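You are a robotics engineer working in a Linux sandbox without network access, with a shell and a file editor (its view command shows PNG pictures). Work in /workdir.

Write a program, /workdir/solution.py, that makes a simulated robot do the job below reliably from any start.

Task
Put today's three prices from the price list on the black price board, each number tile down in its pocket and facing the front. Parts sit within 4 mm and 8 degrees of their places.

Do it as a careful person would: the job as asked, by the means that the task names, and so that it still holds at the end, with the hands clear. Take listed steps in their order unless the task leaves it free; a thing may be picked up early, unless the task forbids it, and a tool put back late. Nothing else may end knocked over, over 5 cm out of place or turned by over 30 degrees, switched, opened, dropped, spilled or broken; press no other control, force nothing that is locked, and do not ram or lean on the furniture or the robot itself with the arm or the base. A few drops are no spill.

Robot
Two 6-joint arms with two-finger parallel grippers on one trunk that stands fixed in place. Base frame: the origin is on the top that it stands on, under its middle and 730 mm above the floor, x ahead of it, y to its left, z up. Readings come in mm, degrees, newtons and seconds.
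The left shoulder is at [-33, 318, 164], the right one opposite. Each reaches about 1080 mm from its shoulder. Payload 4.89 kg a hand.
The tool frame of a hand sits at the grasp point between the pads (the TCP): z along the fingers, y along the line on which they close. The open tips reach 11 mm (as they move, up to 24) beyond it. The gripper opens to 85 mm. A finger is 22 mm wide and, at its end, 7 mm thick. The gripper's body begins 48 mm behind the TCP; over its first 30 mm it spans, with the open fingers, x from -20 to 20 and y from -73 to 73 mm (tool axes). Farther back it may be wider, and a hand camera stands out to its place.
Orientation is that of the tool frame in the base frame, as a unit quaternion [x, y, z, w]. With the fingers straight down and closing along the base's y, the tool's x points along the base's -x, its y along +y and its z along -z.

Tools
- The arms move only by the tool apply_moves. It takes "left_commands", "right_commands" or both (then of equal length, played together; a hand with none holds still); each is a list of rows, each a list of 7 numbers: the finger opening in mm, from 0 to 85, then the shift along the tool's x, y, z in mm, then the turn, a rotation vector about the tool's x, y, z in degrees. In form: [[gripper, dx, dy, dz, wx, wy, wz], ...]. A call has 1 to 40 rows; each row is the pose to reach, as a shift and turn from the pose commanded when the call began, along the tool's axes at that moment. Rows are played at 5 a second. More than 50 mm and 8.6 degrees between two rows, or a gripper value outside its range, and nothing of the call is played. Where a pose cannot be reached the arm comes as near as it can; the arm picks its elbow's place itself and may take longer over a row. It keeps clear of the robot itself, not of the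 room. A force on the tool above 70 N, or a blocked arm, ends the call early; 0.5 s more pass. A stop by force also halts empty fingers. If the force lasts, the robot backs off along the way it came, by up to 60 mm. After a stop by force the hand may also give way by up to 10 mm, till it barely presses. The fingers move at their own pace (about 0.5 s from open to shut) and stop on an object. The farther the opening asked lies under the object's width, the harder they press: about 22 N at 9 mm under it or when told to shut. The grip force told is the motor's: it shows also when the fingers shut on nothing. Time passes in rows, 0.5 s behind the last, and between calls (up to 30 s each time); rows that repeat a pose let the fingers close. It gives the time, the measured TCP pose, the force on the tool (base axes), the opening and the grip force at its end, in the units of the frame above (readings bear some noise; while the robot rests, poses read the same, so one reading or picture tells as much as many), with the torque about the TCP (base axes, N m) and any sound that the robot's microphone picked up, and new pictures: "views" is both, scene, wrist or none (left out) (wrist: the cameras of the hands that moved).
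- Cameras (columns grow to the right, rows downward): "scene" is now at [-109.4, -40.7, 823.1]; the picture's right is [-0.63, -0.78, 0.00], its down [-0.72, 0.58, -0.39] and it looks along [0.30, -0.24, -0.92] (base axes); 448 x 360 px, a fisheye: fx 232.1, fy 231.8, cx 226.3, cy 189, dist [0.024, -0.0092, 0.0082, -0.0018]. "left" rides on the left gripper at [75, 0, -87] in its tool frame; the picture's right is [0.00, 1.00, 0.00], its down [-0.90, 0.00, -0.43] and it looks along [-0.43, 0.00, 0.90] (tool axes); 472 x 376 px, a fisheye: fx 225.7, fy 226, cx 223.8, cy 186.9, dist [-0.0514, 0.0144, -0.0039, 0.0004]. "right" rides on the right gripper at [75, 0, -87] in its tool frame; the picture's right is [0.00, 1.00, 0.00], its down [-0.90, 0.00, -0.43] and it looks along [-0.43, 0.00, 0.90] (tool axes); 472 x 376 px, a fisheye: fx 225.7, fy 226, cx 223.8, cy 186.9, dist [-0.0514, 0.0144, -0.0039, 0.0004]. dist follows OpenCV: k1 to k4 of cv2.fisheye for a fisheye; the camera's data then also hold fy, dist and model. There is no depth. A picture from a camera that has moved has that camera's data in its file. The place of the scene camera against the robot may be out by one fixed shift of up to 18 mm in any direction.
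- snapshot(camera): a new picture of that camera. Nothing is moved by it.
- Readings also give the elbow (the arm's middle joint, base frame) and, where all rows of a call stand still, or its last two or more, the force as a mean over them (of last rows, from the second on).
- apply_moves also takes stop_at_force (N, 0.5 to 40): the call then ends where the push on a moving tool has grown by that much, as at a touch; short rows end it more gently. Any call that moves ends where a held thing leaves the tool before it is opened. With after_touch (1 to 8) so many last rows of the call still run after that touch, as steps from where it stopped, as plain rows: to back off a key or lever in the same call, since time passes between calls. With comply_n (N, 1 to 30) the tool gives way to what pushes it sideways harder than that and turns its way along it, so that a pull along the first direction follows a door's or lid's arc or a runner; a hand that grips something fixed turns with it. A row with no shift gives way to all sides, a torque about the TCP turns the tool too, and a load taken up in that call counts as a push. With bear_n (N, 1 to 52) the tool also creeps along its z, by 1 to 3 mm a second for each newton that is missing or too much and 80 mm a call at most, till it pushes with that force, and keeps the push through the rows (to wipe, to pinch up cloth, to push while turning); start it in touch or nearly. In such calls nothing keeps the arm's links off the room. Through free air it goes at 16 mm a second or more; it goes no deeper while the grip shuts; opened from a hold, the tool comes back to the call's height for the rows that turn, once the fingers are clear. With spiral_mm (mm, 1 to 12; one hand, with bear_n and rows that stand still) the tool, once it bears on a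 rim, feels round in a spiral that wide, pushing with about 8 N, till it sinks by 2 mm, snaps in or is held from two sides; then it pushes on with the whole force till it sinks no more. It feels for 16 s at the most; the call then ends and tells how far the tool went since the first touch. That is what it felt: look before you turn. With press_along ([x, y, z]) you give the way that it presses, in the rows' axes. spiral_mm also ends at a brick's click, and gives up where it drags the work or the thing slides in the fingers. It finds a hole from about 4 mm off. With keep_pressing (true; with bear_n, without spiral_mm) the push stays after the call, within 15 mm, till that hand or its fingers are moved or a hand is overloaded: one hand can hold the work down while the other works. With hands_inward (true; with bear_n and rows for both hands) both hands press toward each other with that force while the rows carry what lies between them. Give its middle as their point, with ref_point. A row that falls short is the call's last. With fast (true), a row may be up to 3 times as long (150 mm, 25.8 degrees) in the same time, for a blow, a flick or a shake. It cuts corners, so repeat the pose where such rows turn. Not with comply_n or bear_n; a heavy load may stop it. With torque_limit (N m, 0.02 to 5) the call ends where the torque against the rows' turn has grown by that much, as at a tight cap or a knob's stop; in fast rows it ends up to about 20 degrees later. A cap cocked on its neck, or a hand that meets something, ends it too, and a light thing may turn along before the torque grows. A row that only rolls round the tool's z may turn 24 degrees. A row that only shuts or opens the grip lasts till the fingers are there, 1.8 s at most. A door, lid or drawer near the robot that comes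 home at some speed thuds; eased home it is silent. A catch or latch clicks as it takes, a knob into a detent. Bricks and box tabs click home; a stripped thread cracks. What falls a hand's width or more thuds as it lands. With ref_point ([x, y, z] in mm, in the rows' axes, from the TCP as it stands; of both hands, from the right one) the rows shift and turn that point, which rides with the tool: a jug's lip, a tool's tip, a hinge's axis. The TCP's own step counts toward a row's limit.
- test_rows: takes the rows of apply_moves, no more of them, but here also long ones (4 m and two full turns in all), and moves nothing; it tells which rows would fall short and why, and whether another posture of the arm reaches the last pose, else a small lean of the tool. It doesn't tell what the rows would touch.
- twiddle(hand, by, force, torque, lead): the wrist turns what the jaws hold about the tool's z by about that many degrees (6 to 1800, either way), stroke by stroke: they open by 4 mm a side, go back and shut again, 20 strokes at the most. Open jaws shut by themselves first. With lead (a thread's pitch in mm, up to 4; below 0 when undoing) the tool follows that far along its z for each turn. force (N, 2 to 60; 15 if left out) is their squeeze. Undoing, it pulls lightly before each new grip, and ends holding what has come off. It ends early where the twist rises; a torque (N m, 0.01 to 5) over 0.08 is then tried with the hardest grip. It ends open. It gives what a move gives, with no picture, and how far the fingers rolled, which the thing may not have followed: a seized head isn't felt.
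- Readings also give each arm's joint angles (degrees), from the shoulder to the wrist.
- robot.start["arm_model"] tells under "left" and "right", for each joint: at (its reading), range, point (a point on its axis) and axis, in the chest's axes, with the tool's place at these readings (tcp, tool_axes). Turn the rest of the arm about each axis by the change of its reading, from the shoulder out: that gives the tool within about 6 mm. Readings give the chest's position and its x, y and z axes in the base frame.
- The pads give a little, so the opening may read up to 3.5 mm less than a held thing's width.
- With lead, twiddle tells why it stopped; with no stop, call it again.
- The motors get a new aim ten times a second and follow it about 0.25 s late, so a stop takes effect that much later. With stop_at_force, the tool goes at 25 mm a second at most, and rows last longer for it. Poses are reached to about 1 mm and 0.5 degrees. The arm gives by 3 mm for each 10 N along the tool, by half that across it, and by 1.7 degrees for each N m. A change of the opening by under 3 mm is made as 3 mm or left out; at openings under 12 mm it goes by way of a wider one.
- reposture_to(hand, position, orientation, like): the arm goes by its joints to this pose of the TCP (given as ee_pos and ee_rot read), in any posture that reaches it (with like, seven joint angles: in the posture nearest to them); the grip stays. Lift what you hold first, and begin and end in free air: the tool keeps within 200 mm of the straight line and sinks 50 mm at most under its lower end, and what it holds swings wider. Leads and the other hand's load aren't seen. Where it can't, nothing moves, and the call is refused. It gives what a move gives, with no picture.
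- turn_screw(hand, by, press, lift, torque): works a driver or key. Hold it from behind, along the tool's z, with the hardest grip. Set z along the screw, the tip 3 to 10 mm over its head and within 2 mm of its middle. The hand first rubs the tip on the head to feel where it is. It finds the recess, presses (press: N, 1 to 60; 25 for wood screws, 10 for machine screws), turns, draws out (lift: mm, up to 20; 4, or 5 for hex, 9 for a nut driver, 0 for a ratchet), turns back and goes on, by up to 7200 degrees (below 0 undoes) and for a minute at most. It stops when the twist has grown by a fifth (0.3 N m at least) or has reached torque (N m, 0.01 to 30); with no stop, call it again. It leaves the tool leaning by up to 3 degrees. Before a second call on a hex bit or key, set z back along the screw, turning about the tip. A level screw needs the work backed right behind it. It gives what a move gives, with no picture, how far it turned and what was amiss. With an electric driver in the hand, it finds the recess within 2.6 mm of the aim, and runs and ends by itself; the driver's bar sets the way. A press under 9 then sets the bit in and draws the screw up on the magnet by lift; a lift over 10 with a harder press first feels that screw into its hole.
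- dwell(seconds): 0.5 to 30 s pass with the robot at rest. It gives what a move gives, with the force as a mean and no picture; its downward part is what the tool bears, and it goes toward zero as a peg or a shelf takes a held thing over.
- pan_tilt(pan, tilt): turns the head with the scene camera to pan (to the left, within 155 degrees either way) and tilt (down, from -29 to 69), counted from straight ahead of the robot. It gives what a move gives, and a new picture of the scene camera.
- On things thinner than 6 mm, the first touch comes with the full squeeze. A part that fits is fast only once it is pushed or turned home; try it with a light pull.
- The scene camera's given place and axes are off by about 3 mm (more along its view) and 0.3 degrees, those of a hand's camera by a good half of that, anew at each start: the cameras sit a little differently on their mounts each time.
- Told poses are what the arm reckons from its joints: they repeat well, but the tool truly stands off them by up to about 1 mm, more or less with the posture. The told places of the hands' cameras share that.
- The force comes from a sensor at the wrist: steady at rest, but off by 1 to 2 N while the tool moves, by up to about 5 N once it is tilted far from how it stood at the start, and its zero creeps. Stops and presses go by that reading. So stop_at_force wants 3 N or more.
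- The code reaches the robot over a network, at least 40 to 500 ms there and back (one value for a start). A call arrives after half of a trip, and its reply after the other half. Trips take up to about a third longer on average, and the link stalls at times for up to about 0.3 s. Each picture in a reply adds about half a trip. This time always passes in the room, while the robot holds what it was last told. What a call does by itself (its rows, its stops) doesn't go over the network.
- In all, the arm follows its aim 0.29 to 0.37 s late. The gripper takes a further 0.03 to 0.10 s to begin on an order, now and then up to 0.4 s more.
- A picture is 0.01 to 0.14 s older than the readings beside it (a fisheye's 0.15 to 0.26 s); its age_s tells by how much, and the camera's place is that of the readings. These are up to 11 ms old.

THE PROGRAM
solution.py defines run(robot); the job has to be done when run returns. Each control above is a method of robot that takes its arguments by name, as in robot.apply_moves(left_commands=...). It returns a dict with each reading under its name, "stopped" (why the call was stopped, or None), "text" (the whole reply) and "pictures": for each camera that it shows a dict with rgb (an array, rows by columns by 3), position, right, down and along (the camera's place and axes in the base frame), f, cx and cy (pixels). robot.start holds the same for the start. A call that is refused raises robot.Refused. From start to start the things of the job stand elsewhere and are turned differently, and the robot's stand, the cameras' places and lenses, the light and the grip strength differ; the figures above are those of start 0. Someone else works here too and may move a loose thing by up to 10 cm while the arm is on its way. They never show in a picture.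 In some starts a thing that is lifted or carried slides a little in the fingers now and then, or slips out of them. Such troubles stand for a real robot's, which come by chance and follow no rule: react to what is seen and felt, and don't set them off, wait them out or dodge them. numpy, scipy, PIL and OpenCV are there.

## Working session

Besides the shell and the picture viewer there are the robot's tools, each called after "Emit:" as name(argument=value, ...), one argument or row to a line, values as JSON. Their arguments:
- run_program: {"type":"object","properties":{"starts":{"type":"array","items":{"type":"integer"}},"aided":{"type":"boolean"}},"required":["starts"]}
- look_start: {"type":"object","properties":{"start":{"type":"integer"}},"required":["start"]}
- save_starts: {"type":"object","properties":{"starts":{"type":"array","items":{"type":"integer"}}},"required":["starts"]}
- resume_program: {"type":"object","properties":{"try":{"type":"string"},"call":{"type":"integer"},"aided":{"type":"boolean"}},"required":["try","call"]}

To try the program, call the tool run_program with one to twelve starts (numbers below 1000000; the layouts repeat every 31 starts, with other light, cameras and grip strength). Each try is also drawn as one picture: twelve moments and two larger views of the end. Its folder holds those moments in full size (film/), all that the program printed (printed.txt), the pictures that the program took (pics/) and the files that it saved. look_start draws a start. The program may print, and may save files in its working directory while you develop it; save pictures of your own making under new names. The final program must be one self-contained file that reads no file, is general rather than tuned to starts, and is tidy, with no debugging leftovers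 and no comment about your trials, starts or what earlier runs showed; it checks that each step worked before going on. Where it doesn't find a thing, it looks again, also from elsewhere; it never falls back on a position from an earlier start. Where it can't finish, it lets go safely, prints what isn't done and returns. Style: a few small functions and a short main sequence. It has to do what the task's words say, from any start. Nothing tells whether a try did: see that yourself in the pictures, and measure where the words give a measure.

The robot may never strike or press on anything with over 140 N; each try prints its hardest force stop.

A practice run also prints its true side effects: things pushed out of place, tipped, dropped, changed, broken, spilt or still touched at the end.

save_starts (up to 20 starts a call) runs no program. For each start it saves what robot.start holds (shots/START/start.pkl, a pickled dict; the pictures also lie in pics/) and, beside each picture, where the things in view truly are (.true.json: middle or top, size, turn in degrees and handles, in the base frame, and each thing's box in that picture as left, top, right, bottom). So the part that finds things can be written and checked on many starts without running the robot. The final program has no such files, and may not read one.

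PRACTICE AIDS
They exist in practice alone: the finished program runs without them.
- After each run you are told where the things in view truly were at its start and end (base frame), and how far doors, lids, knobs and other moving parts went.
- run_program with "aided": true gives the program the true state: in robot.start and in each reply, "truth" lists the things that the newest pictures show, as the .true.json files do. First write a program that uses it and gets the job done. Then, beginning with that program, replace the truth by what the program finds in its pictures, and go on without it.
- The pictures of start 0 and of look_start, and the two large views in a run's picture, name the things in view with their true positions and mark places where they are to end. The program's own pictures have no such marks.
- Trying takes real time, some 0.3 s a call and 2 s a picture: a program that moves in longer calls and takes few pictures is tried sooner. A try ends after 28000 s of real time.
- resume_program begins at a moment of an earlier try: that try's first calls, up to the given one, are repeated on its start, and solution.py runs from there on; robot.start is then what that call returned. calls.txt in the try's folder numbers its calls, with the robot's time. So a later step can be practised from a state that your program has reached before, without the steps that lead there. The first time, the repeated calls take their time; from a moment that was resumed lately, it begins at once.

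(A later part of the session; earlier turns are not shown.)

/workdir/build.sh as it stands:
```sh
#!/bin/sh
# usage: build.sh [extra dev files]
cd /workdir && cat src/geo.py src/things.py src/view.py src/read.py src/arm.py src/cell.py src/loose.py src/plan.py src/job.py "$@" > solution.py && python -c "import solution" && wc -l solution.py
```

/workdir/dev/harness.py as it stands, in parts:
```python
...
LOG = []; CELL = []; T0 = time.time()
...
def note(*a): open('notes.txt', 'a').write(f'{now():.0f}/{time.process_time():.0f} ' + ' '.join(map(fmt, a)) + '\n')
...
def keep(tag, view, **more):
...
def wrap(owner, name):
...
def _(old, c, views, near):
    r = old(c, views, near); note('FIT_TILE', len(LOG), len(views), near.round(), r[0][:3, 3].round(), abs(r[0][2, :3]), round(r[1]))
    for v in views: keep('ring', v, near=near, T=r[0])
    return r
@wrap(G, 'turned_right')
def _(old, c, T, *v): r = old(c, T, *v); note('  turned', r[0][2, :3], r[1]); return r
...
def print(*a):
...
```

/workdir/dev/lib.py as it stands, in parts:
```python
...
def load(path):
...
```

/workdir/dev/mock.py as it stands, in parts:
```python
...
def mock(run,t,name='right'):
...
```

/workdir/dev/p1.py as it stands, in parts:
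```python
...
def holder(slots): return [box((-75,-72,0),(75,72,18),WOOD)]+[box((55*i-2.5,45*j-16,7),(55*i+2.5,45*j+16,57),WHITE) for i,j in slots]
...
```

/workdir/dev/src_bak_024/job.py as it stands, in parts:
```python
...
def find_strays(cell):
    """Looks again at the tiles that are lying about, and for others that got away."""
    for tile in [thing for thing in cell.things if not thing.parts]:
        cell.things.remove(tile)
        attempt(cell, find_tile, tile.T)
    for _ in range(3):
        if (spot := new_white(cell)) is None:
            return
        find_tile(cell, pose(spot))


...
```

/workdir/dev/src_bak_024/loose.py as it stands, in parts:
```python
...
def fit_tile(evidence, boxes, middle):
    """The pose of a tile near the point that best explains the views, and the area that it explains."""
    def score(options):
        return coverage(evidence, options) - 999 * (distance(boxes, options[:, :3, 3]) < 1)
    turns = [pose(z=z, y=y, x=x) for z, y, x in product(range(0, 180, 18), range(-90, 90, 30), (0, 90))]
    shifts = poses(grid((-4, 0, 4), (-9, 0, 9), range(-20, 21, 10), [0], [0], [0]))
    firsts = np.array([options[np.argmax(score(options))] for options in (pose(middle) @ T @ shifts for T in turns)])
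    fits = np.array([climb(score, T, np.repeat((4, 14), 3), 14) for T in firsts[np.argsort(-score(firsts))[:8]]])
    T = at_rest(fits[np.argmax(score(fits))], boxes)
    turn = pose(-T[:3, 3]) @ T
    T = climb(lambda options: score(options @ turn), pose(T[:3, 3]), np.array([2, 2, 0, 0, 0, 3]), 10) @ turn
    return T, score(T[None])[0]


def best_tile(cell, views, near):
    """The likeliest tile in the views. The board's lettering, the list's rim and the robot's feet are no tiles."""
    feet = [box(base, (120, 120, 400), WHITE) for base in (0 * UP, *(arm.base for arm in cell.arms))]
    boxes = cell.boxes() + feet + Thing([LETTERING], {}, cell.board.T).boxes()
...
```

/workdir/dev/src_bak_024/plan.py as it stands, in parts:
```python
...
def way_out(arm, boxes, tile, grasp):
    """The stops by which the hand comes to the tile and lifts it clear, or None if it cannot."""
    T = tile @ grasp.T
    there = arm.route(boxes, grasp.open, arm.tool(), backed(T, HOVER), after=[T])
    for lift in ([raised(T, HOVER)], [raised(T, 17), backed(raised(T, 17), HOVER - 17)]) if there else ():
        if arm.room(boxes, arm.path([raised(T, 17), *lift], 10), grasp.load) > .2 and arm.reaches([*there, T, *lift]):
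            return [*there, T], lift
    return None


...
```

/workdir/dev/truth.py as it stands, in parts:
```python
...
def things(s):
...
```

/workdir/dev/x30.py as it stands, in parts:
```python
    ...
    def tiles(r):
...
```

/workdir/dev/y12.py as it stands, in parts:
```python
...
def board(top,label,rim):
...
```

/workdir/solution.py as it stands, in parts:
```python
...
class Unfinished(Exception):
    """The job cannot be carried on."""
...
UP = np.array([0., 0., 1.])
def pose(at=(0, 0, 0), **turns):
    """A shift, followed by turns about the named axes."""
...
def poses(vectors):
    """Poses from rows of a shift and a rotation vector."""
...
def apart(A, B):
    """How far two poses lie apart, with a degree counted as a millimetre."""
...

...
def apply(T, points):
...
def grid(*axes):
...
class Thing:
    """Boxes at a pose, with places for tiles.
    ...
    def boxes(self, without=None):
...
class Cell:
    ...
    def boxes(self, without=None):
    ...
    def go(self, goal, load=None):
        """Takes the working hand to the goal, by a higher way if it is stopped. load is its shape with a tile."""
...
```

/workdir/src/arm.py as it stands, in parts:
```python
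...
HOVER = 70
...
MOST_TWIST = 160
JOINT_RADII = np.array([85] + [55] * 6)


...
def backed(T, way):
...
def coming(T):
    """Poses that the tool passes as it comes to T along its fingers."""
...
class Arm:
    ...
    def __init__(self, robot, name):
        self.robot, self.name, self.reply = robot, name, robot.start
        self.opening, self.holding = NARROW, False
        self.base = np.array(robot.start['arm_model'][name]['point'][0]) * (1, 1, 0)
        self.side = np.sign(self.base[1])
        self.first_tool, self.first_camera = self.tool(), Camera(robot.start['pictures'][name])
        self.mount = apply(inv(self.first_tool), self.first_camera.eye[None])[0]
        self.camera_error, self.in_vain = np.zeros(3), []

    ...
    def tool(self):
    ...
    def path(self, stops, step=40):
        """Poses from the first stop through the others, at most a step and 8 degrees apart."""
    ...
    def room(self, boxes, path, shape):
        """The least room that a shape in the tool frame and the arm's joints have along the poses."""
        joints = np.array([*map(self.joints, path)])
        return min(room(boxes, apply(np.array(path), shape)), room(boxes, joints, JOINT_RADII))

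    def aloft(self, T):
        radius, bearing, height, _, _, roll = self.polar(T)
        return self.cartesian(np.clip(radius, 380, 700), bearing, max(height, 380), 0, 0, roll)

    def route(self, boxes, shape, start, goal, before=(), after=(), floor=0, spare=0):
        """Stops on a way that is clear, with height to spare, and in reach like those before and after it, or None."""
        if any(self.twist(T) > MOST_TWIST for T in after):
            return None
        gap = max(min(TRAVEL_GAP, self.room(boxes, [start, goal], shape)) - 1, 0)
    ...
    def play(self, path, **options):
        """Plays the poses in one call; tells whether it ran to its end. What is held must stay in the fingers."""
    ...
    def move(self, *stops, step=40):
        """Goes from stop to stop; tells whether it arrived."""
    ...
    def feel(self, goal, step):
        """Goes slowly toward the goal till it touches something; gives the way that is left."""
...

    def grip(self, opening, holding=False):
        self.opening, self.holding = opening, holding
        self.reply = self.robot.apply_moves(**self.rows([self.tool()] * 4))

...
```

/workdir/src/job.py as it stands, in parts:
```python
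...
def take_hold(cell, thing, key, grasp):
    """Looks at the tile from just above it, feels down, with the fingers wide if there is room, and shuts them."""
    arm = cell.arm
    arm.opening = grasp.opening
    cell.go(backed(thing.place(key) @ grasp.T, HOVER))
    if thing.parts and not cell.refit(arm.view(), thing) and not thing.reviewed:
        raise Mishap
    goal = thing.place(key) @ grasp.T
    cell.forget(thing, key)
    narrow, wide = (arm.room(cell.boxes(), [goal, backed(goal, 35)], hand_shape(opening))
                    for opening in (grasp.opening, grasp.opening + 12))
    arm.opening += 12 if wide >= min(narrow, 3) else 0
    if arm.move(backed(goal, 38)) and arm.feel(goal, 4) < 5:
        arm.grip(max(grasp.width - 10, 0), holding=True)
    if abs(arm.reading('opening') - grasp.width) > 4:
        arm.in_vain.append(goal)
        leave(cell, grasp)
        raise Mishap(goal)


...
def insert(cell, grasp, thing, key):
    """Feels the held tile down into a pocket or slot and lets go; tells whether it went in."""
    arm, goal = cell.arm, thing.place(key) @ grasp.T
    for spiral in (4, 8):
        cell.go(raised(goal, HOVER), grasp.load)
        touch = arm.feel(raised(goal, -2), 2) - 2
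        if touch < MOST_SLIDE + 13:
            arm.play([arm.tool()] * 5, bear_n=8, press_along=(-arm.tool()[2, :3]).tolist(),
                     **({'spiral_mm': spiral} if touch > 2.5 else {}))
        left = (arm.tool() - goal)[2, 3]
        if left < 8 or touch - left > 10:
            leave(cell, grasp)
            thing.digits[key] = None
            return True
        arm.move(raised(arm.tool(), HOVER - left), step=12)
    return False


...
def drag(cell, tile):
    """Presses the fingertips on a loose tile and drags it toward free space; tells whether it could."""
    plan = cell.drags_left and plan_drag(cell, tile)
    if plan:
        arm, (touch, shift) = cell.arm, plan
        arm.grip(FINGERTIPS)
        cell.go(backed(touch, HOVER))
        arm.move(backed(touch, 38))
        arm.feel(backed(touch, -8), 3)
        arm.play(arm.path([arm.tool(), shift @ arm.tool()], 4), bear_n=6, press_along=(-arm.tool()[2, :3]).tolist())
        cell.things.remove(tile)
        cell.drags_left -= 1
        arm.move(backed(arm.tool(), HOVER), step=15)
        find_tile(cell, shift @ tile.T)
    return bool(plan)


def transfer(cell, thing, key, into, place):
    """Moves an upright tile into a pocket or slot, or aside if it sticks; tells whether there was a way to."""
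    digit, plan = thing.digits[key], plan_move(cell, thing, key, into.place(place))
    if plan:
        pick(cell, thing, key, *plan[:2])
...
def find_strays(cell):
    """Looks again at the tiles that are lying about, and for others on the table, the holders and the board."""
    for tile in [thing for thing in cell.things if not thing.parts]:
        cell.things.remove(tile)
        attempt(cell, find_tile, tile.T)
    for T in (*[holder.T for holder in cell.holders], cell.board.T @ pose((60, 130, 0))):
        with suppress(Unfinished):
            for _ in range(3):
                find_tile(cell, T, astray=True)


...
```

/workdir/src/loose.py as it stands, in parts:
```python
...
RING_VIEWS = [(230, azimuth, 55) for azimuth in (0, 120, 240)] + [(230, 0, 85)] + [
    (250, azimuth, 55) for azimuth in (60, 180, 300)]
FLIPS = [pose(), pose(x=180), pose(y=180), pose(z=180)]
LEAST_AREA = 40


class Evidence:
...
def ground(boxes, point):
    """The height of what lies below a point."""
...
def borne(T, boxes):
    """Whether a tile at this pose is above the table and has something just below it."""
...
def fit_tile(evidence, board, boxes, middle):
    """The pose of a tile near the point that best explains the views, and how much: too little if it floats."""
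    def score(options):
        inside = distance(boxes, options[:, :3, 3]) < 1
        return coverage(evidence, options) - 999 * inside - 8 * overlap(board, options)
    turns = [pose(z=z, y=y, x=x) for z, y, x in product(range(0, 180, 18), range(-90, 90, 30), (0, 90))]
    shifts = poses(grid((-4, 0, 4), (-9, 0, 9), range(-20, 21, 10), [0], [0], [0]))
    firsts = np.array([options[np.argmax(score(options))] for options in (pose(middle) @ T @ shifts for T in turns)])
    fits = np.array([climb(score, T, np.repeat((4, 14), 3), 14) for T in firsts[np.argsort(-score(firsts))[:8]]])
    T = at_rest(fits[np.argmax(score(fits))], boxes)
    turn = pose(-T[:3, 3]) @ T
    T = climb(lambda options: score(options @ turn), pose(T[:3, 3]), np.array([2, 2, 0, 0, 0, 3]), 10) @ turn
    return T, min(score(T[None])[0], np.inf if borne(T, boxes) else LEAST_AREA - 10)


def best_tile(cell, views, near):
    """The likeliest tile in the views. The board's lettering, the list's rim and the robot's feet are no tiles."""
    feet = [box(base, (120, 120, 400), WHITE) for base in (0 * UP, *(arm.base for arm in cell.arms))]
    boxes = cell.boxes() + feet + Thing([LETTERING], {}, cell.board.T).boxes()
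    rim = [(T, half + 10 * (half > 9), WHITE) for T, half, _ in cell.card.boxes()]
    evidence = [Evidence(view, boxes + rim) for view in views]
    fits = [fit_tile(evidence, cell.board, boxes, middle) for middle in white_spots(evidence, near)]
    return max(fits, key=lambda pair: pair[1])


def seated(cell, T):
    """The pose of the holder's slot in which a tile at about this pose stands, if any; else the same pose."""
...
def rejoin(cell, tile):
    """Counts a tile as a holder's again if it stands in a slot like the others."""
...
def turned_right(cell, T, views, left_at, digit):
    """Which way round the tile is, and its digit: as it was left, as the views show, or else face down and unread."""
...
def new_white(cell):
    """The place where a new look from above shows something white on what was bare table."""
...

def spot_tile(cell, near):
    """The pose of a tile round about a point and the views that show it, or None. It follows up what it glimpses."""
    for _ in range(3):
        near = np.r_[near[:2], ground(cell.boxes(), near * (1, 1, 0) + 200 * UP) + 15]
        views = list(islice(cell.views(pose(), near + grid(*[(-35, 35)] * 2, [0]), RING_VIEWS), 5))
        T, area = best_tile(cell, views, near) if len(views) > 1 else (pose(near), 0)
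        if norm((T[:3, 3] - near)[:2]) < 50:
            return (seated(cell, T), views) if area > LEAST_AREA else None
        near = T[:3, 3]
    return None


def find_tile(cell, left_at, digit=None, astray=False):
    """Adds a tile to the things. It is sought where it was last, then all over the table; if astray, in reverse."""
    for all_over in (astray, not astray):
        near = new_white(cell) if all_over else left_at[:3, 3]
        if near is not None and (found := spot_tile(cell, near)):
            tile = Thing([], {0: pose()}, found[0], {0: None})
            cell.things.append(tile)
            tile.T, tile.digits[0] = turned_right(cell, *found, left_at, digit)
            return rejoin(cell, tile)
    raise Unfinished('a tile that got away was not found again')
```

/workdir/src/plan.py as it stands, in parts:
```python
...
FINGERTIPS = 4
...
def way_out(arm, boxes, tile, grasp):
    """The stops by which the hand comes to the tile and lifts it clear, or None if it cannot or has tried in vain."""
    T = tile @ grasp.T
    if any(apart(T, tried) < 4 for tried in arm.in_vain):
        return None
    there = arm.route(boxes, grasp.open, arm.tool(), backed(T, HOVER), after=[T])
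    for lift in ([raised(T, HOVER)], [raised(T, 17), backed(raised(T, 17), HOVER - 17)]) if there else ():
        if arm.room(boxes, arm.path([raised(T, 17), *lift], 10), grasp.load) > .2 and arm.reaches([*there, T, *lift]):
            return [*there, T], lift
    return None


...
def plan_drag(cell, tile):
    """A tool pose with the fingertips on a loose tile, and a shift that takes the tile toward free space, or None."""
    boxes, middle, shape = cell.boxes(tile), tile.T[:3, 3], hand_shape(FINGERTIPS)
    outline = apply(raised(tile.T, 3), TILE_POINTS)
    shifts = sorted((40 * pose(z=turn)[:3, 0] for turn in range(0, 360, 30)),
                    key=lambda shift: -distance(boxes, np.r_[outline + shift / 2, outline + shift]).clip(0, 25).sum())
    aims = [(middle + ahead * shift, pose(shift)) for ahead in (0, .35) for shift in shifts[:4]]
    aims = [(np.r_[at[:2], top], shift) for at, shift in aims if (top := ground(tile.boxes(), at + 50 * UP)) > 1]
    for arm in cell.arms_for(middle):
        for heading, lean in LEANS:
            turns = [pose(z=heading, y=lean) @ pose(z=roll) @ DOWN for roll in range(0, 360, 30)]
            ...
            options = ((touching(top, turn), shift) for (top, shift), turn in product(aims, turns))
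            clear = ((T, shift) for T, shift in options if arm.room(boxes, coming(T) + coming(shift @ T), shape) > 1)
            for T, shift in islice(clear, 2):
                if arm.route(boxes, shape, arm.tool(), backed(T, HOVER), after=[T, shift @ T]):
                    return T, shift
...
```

View /workdir/runs/032_start345/film.png

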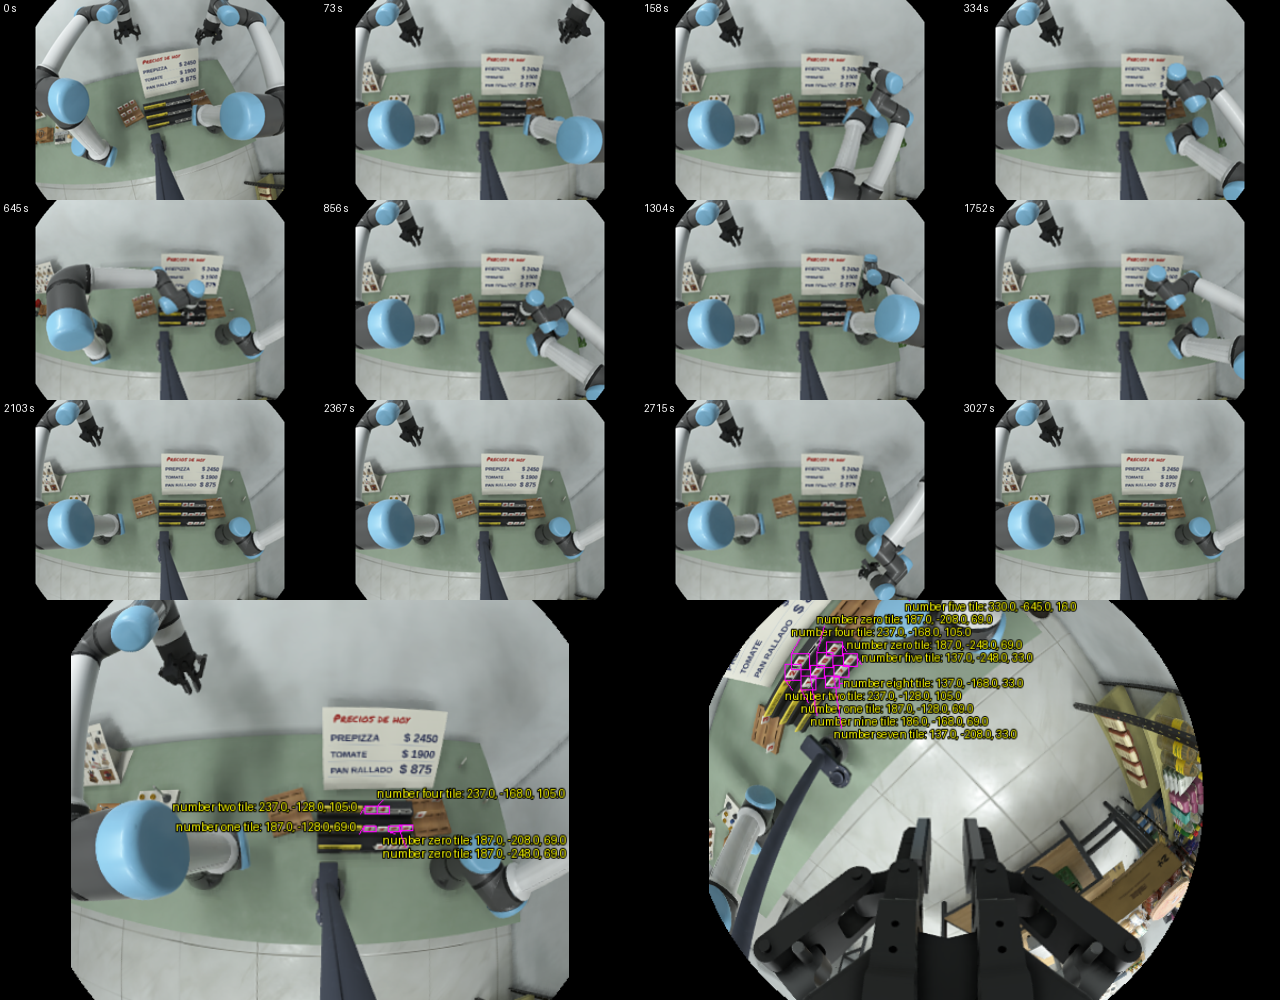

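```bash
cd /workdir; cp -r src dev/src_bak_032; python - <<'E'
def sub(p,*pairs):
    s=open(p).read()
    for a,b in pairs:
        assert s.count(a)==1,(p,a)
        s=s.replace(a,b)
    open(p,'w').write(s)
s=open('src/loose.py').read()
i=s.index('def spot_tile')
s=s[:i]+'''def spot_tile(cell, near):
    """The pose of a tile round about a point and the views that show it, or None. It follows up what lies far off."""
    for _ in range(3):
        near = np.r_[near[:2], ground(cell.boxes(), near * (1, 1, 0) + 200 * UP) + 15]
        views = list(islice(cell.views(pose(), near + grid(*[(-35, 35)] * 2, [0]), RING_VIEWS), 5))
        if len(views) < 2 or (T := best_tile(cell, views, near)) is None:
            break
        if close_by(T, near):
            return seated(cell, T), views
        near = T[:3, 3]
    return None


def likely_places(cell, last, astray):
    """Where to seek a tile: where it was last, where the table shows new white, round the holders and the board."""
    if not astray:
        yield last
    if (spot := new_white(cell)) is not None:
        yield spot
    if astray:
        yield last
    middles = [T[:3, 3] for T in (*[holder.T for holder in cell.holders], cell.board.T @ pose((60, 130, 0)))]
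    yield from sorted(middles, key=lambda middle: norm(middle - last))


def find_tile(cell, left_at, digit=None, astray=False):
    """Seeks a tile that was left at a pose, or has gone astray near it, and adds it to the things."""
    for near in likely_places(cell, left_at[:3, 3], astray):
        if found := spot_tile(cell, near):
            tile = Thing([], {0: pose()}, found[0], {0: None})
            cell.things.append(tile)
            tile.T, tile.digits[0] = turned_right(cell, *found, left_at, digit)
            return rejoin(cell, tile)
    raise Unfinished('a tile that got away was not found again')
'''
open('src/loose.py','w').write(s)
sub('src/loose.py',
('LEAST_AREA = 40\n',''),
('and how much: too little if it floats."""','and the area that it explains."""'),
('''    return T, min(score(T[None])[0], np.inf if borne(T, boxes) else LEAST_AREA - 10)
''','''    return T, score(T[None])[0]


def close_by(T, point):
    return norm((T[:3, 3] - point)[:2]) < 50
'''),
('''"""The likeliest tile in the views. The board's lettering, the list's rim and the robot's feet are no tiles."""''',
 '''"""The likeliest tile near a point, or None. The board's lettering, the list's rim and the robot's feet are none."""'''),
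('''    return max(fits, key=lambda pair: pair[1])
''','''    fits = [(area * (4 if close_by(T, near) else 1), T) for T, area in fits if area > 40 and borne(T, boxes)]
    return max(fits, key=lambda pair: pair[0])[1] if fits else None
'''))
sub('src/job.py',
('''    for T in (*[holder.T for holder in cell.holders], cell.board.T @ pose((60, 130, 0))):
        with suppress(Unfinished):
            for _ in range(3):
                find_tile(cell, T, astray=True)
''','''    with suppress(Unfinished):
        for _ in range(3):
            find_tile(cell, cell.board.T, astray=True)
'''),
('and for others on the table, the holders and the board."""','and for others that got away."""'),
('arm.in_vain.append(goal)','arm.tried.append(goal)'),
('''        arm.grip(FINGERTIPS)
        cell.go(backed(touch, HOVER))
        arm.move(backed(touch, 38))
        arm.feel(backed(touch, -8), 3)
        arm.play(arm.path([arm.tool(), shift @ arm.tool()], 4), bear_n=6, press_along=(-arm.tool()[2, :3]).tolist())
        cell.things.remove(tile)
        cell.drags_left -= 1
        arm.move(backed(arm.tool(), HOVER), step=15)
        find_tile(cell, shift @ tile.T)
''','''        cell.drags_left -= 1
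        arm.tried.append(touch)
        arm.grip(FINGERTIPS)
        cell.go(backed(touch, HOVER))
        if arm.move(backed(touch, 38)) and arm.feel(backed(touch, -8), 3) < 16:
            arm.press(arm.path([arm.tool(), shift @ arm.tool()], 4), 6)
        cell.things.remove(tile)
        arm.move(backed(arm.tool(), HOVER), step=15)
        find_tile(cell, shift @ tile.T)
'''),
('''            arm.play([arm.tool()] * 5, bear_n=8, press_along=(-arm.tool()[2, :3]).tolist(),
                     **({'spiral_mm': spiral} if touch > 2.5 else {}))
''','''            arm.press([arm.tool()] * 5, 8, **({'spiral_mm': spiral} if touch > 2.5 else {}))
'''))
sub('src/arm.py',
('JOINT_RADII = np.array([85] + [55] * 6)\n','SHOULDER_RADIUS, WRIST_RADIUS = 85, 55\n'),
('self.in_vain = np','self.tried = np'),
('''        """The least room that a shape in the tool frame and the arm's joints have along the poses."""
        joints = np.array([*map(self.joints, path)])
        return min(room(boxes, apply(np.array(path), shape)), room(boxes, joints, JOINT_RADII))
''','''        """The least room that a shape in the tool frame and the arm's joints have along the poses.

        The shoulder cannot be far off its place, so its room counts fourfold.
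        """
        joints = np.array([*map(self.joints, path)])
        return min(room(boxes, apply(np.array(path), shape)), room(boxes, joints[:, 1:], WRIST_RADIUS),
                   4 * room(boxes, joints[:, 0], SHOULDER_RADIUS))

    def has_tried(self, T):
        """Whether the tool was at this pose in vain before."""
        return any(apart(T, other) < 4 for other in self.tried)
'''),
('''    def grip(self''','''    def press(self, path, force, **options):
        """Plays the poses while it bears straight down with the force."""
        self.play(path, bear_n=force, press_along=(-self.tool()[2, :3]).tolist(), **options)

    def grip(self'''))
sub('src/plan.py',
('''or None if it cannot or has tried in vain."""
    T = tile @ grasp.T
    if any(apart(T, tried) < 4 for tried in arm.in_vain):
        return None
    there = arm.route(''','''or None if it cannot."""
    T = tile @ grasp.T
    there = not arm.has_tried(T) and arm.route('''),
('''            clear = ((T, shift) for T, shift in options if arm.room(boxes, coming(T) + coming(shift @ T), shape) > 1)
''','''            clear = ((T, shift) for T, shift in options
                     if arm.room(boxes, coming(T) + coming(shift @ T), shape) > 1 and not arm.has_tried(T))
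'''))
sub('dev/harness.py',
('''    r = old(c, views, near); note('FIT_TILE', len(LOG), len(views), near.round(), r[0][:3, 3].round(), abs(r[0][2, :3]), round(r[1]))
    for v in views: keep('ring', v, near=near, T=r[0])
''','''    AREAS.clear(); r = old(c, views, near)
    note('FIT_TILE', len(LOG), len(views), near.round(), *(('none', max(a for _, a in AREAS)) if r is None else (r[:3, 3].round(), abs(r[2, :3]), next(a for T, a in AREAS if T is r))))
    for v in views: keep('ring', v, near=near, T=r)
'''),
("@wrap(G, 'turned_right')","AREAS = []\n@wrap(G, 'fit_tile')\ndef _(old, *a): r = old(*a); AREAS.append((r[0], round(r[1]))); return r\n@wrap(G, 'turned_right')"))
E
./build.sh; awk 'length>120' solution.py; grep -v "fit \|TRUE\|turned" runs/032_start346/notes.txt | awk -F/ '$1>=290 && $1<=400' | cut -c1-200; dev/k.sh 032_start342 140 | grep -v "NEW_WHITE None" | sed 's/TRUE.*turned/t/' | head -40
```

```text
1350 solution.py
304/61 plan 7 tile STANCE0 left tests 5 NONE
311/62 plan 7 tile STANCE1 right tests 16 w 50.0 slant 45 area 21 lift 2 to [555.0, -585.0, 16.0]
323/62   feel [0.49, -0.37, -0.55] 74.8 None
345/62   feel [0.26, -1.06, 13.54] 50.0 stopped in row 31 (r
349/62   SHORT right [505.7, -536.4, 79.5, 52.4, 126.2, -21.8] [537.1, -577.5, 43.3, 52.4, 126.2, -21.8] 62.8 stopped in row 3 (right hand): the arm was blocked; the commanded pose is now the measured
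364/70 FIT_TILE 36 5 [555.0, -585.0, 15.0] [555.0, -587.0, 16.0] [0.0, 1.0, 0.0] 609
364/71 plan 7 tile STANCE0 right tests 3 w 5.0 slant 45 area 475 lift 1 to [585.0, -660.0, 25.0]
387/71   feel [-0.02, 0.02, 0.43] 30.0 None

172 FIT 21 5 [326 -371 33] [323 -373 37] [0.1 0.4 0.8] 524  t [0.1 0.4 0.8] 7
187 7 tile STANCE0 right t6 w 5.0 slant 9 [465 -570 25]
248 FIT 26 5 [465 -570 15] [466 -570 25] [0 0 1] 638  t [-0 -0 1] 7
248 7 tile pocket right t3 w 5.0 slant 0 [238 -209 33]
281 DROP right [297 -233 194]
328 FIT 32 5 [283 -225 73] [310 -351 34] [0 1 0] 243  TRUE {('seven' 310 -350 34 -77 90)}
361 FIT 37 5 [310 -351 33] [311 -351 34] [0 1 0] 374  t [0 -1 0] None
413 None tile STANCE1 right t5 w 50.0 slant 0 [345 -570 16]
452 NEW_WHITE [355 -575 3]
486 FIT 43 5 [355 -575 15] [343 -571 16] [0 1 0] 586  t [0 -1 -0] 7
522 7 tile STANCE0 right t5 w 5.0 slant 45 [375 -645 25]
549 DROP right [372 -613 135]
560 NEW_WHITE [330 -550 3]
594 FIT 49 5 [330 -550 15] [328 -548 2] [1 0 0] 1454  t [1 -0 -0] None
594 None tile STANCE1 right t23 w 50.0 slant 45 [465 -645 16]
666 FIT 54 5 [465 -645 15] [465 -646 16] [0 1 0] 646  t [0 -1 -0] None
695 None tile STANCE0 right t4 w 5.0 slant 45 [435 -540 25]
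758 FIT 59 5 [435 -540 15] [436 -540 25] [0 0 1] 672  t [0 -0 1] 7
771 7 tile pocket right t3 w 5.0 slant 0 [238 -209 33]
875 SLIDE 18
940 FIT 67 5 [238 -248 37] [233 -249 35] [0 0 1] 285  t [0 0 1] 5
963 5 tile pocket right t3 w 5.0 slant 0 [238 -249 33]
1159 FIT 74 5 [195 120 15] [196 121 25] [0 0 1] 666  t [0 0 1] 1
1159 1 tile pocket left t3 w 5.0 slant 0 [288 -129 69]
1275 NEW_WHITE [440 35 3]
1306 FIT 82 5 [440 35 15] [419 35 2] [1 0 0] 1319  t [1 -0 0] None
1343 None tile STANCE2 right t1 NONE
1363   SHORT right [439.8 -0 98.8 -179.7 0 -0.2] [440.1 -0.3 58.4 -179.9 -0 -0] 4.1 stopped in row 3 (right hand): the held thing left the t
1390 FIT 87 5 [439 0 15] [440 1 2] [1 0 0] 1345  t [1 0 0] None
1390 DRAG [419 35 2] True
1411 None tile STANCE1 left t4 w 50.0 slant 45 [585 150 16]
1489 FIT 92 5 [585 150 15] [585 148 16] [0 1 0] 689  t [-0 -1 -0] None
1529 None tile STANCE0 left t3 w 5.0 slant 45 [540 210 25]
1591 FIT 97 5 [540 210 15] [540 211 25] [0 0 1] 577  t [-0 0 -1] 0
1621 0 tile STANCE1 left t8 w 5.0 slant 45 [405 360 16]
1680 FIT 102 5 [405 360 15] [406 360 16] [0 1 0] 549  t [-0 1 -0] 0
1680 0 tile STANCE0 left t7 w 5.0 slant 45 [465 435 25]
1742 FIT 107 5 [465 435 15] [465 434 25] [0 0 1] 534  t [0 -0 1] 0
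1742 0 tile pocket left t3 w 5.0 slant 0 [288 -209 69]
```

```bash
cd /workdir; grep -v "TRUE\|turned\|STANCE[01] .*NONE" runs/032_start343/notes.txt | awk -F/ '$1>=2965 && $1<=3230' | cut -c1-150 | tail -22; cat > dev/w12.py <<'E'
exec(open('/workdir/dev/mock.py').read())
L=list(load('032_start343'))
for e,ths in L:
    if 3100<e['t']<3230: print(round(e['t']),e['tag'],np.round(e['pic']['position']),np.round(e['pic']['along'],2))
E
python dev/w12.py | tail -12
```

```text
2969/487 read board True 5780091-542
2971/487   fit 0 offs 0 0 0.5 0.5 0.96
2971/487   fit 0 offs 0 0 -0.5 -0.5 0.95
2971/487   fit 0 offs 9 9 0.5 -0.5 0.95
2971/487   fit 0 offs 1 1 -0.5 0.5 0.98
2971/487 read board True 5780091-542
2974/487   fit 0 offs 2 2 -0.5 -0.5 0.96
2974/487   fit 0 offs 5 5 0.5 -0.5 0.95
2974/487   fit 0 offs 4 4 0.5 0.5 0.96
2974/487 read board True 5780091-542
2997/495 FIT_TILE 235 5 [343.0, -31.0, 15.0] [342.0, -30.0, 2.0] [1.0, 0.0, 0.0] 1013
3018/502 REVIEW [[235.9, -348.4, -0.1], [265.8, 46.4, -35.4], [311.0, -520.1, -29.7], [564.5, -282.1, -2.9], [342.4, -30.5, 34.0]]
3018/502 NEW_WHITE None
3048/511 FIT_TILE 241 5 [266.0, 46.0, 33.0] [84.0, -112.0, -27.0] [0.0, 0.0, 1.0] -53
3082/520 FIT_TILE 246 5 [84.0, -112.0, 15.0] [-99.0, -204.0, 16.0] [0.0, 1.0, 0.0] 299
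3140/530 FIT_TILE 251 5 [-99.0, -204.0, 15.0] [-138.0, -206.0, 88.0] [0.0, 0.0, 1.0] 30
3169/531 SETBACK the right arm finds no free way
3192/534 SETBACK the right arm finds no free way
3192/534 SETBACK the right hand cannot see the pockets
3192/538 read holder False -----66--
3218/539 SETBACK the right arm finds no free way
3225/539 SETBACK the right arm finds no free way
3140 ring [-33. -91. 201.] [ 0.37 -0.21 -0.9 ]
3140 ring [-118. -204.  242.] [ 0.3  -0.31 -0.9 ]
3140 ring [-171. -327.  219.] [ 0.59  0.42 -0.69]
3140 ring [  43. -205.  218.] [ 0.    0.43 -0.9 ]
3140 ring [-171.  -83.  219.] [-0.37 -0.21 -0.9 ]
```

```bash
cd /workdir; ./build.sh dev/harness.py dev/drop.py
```

```text
1489 solution.py
```

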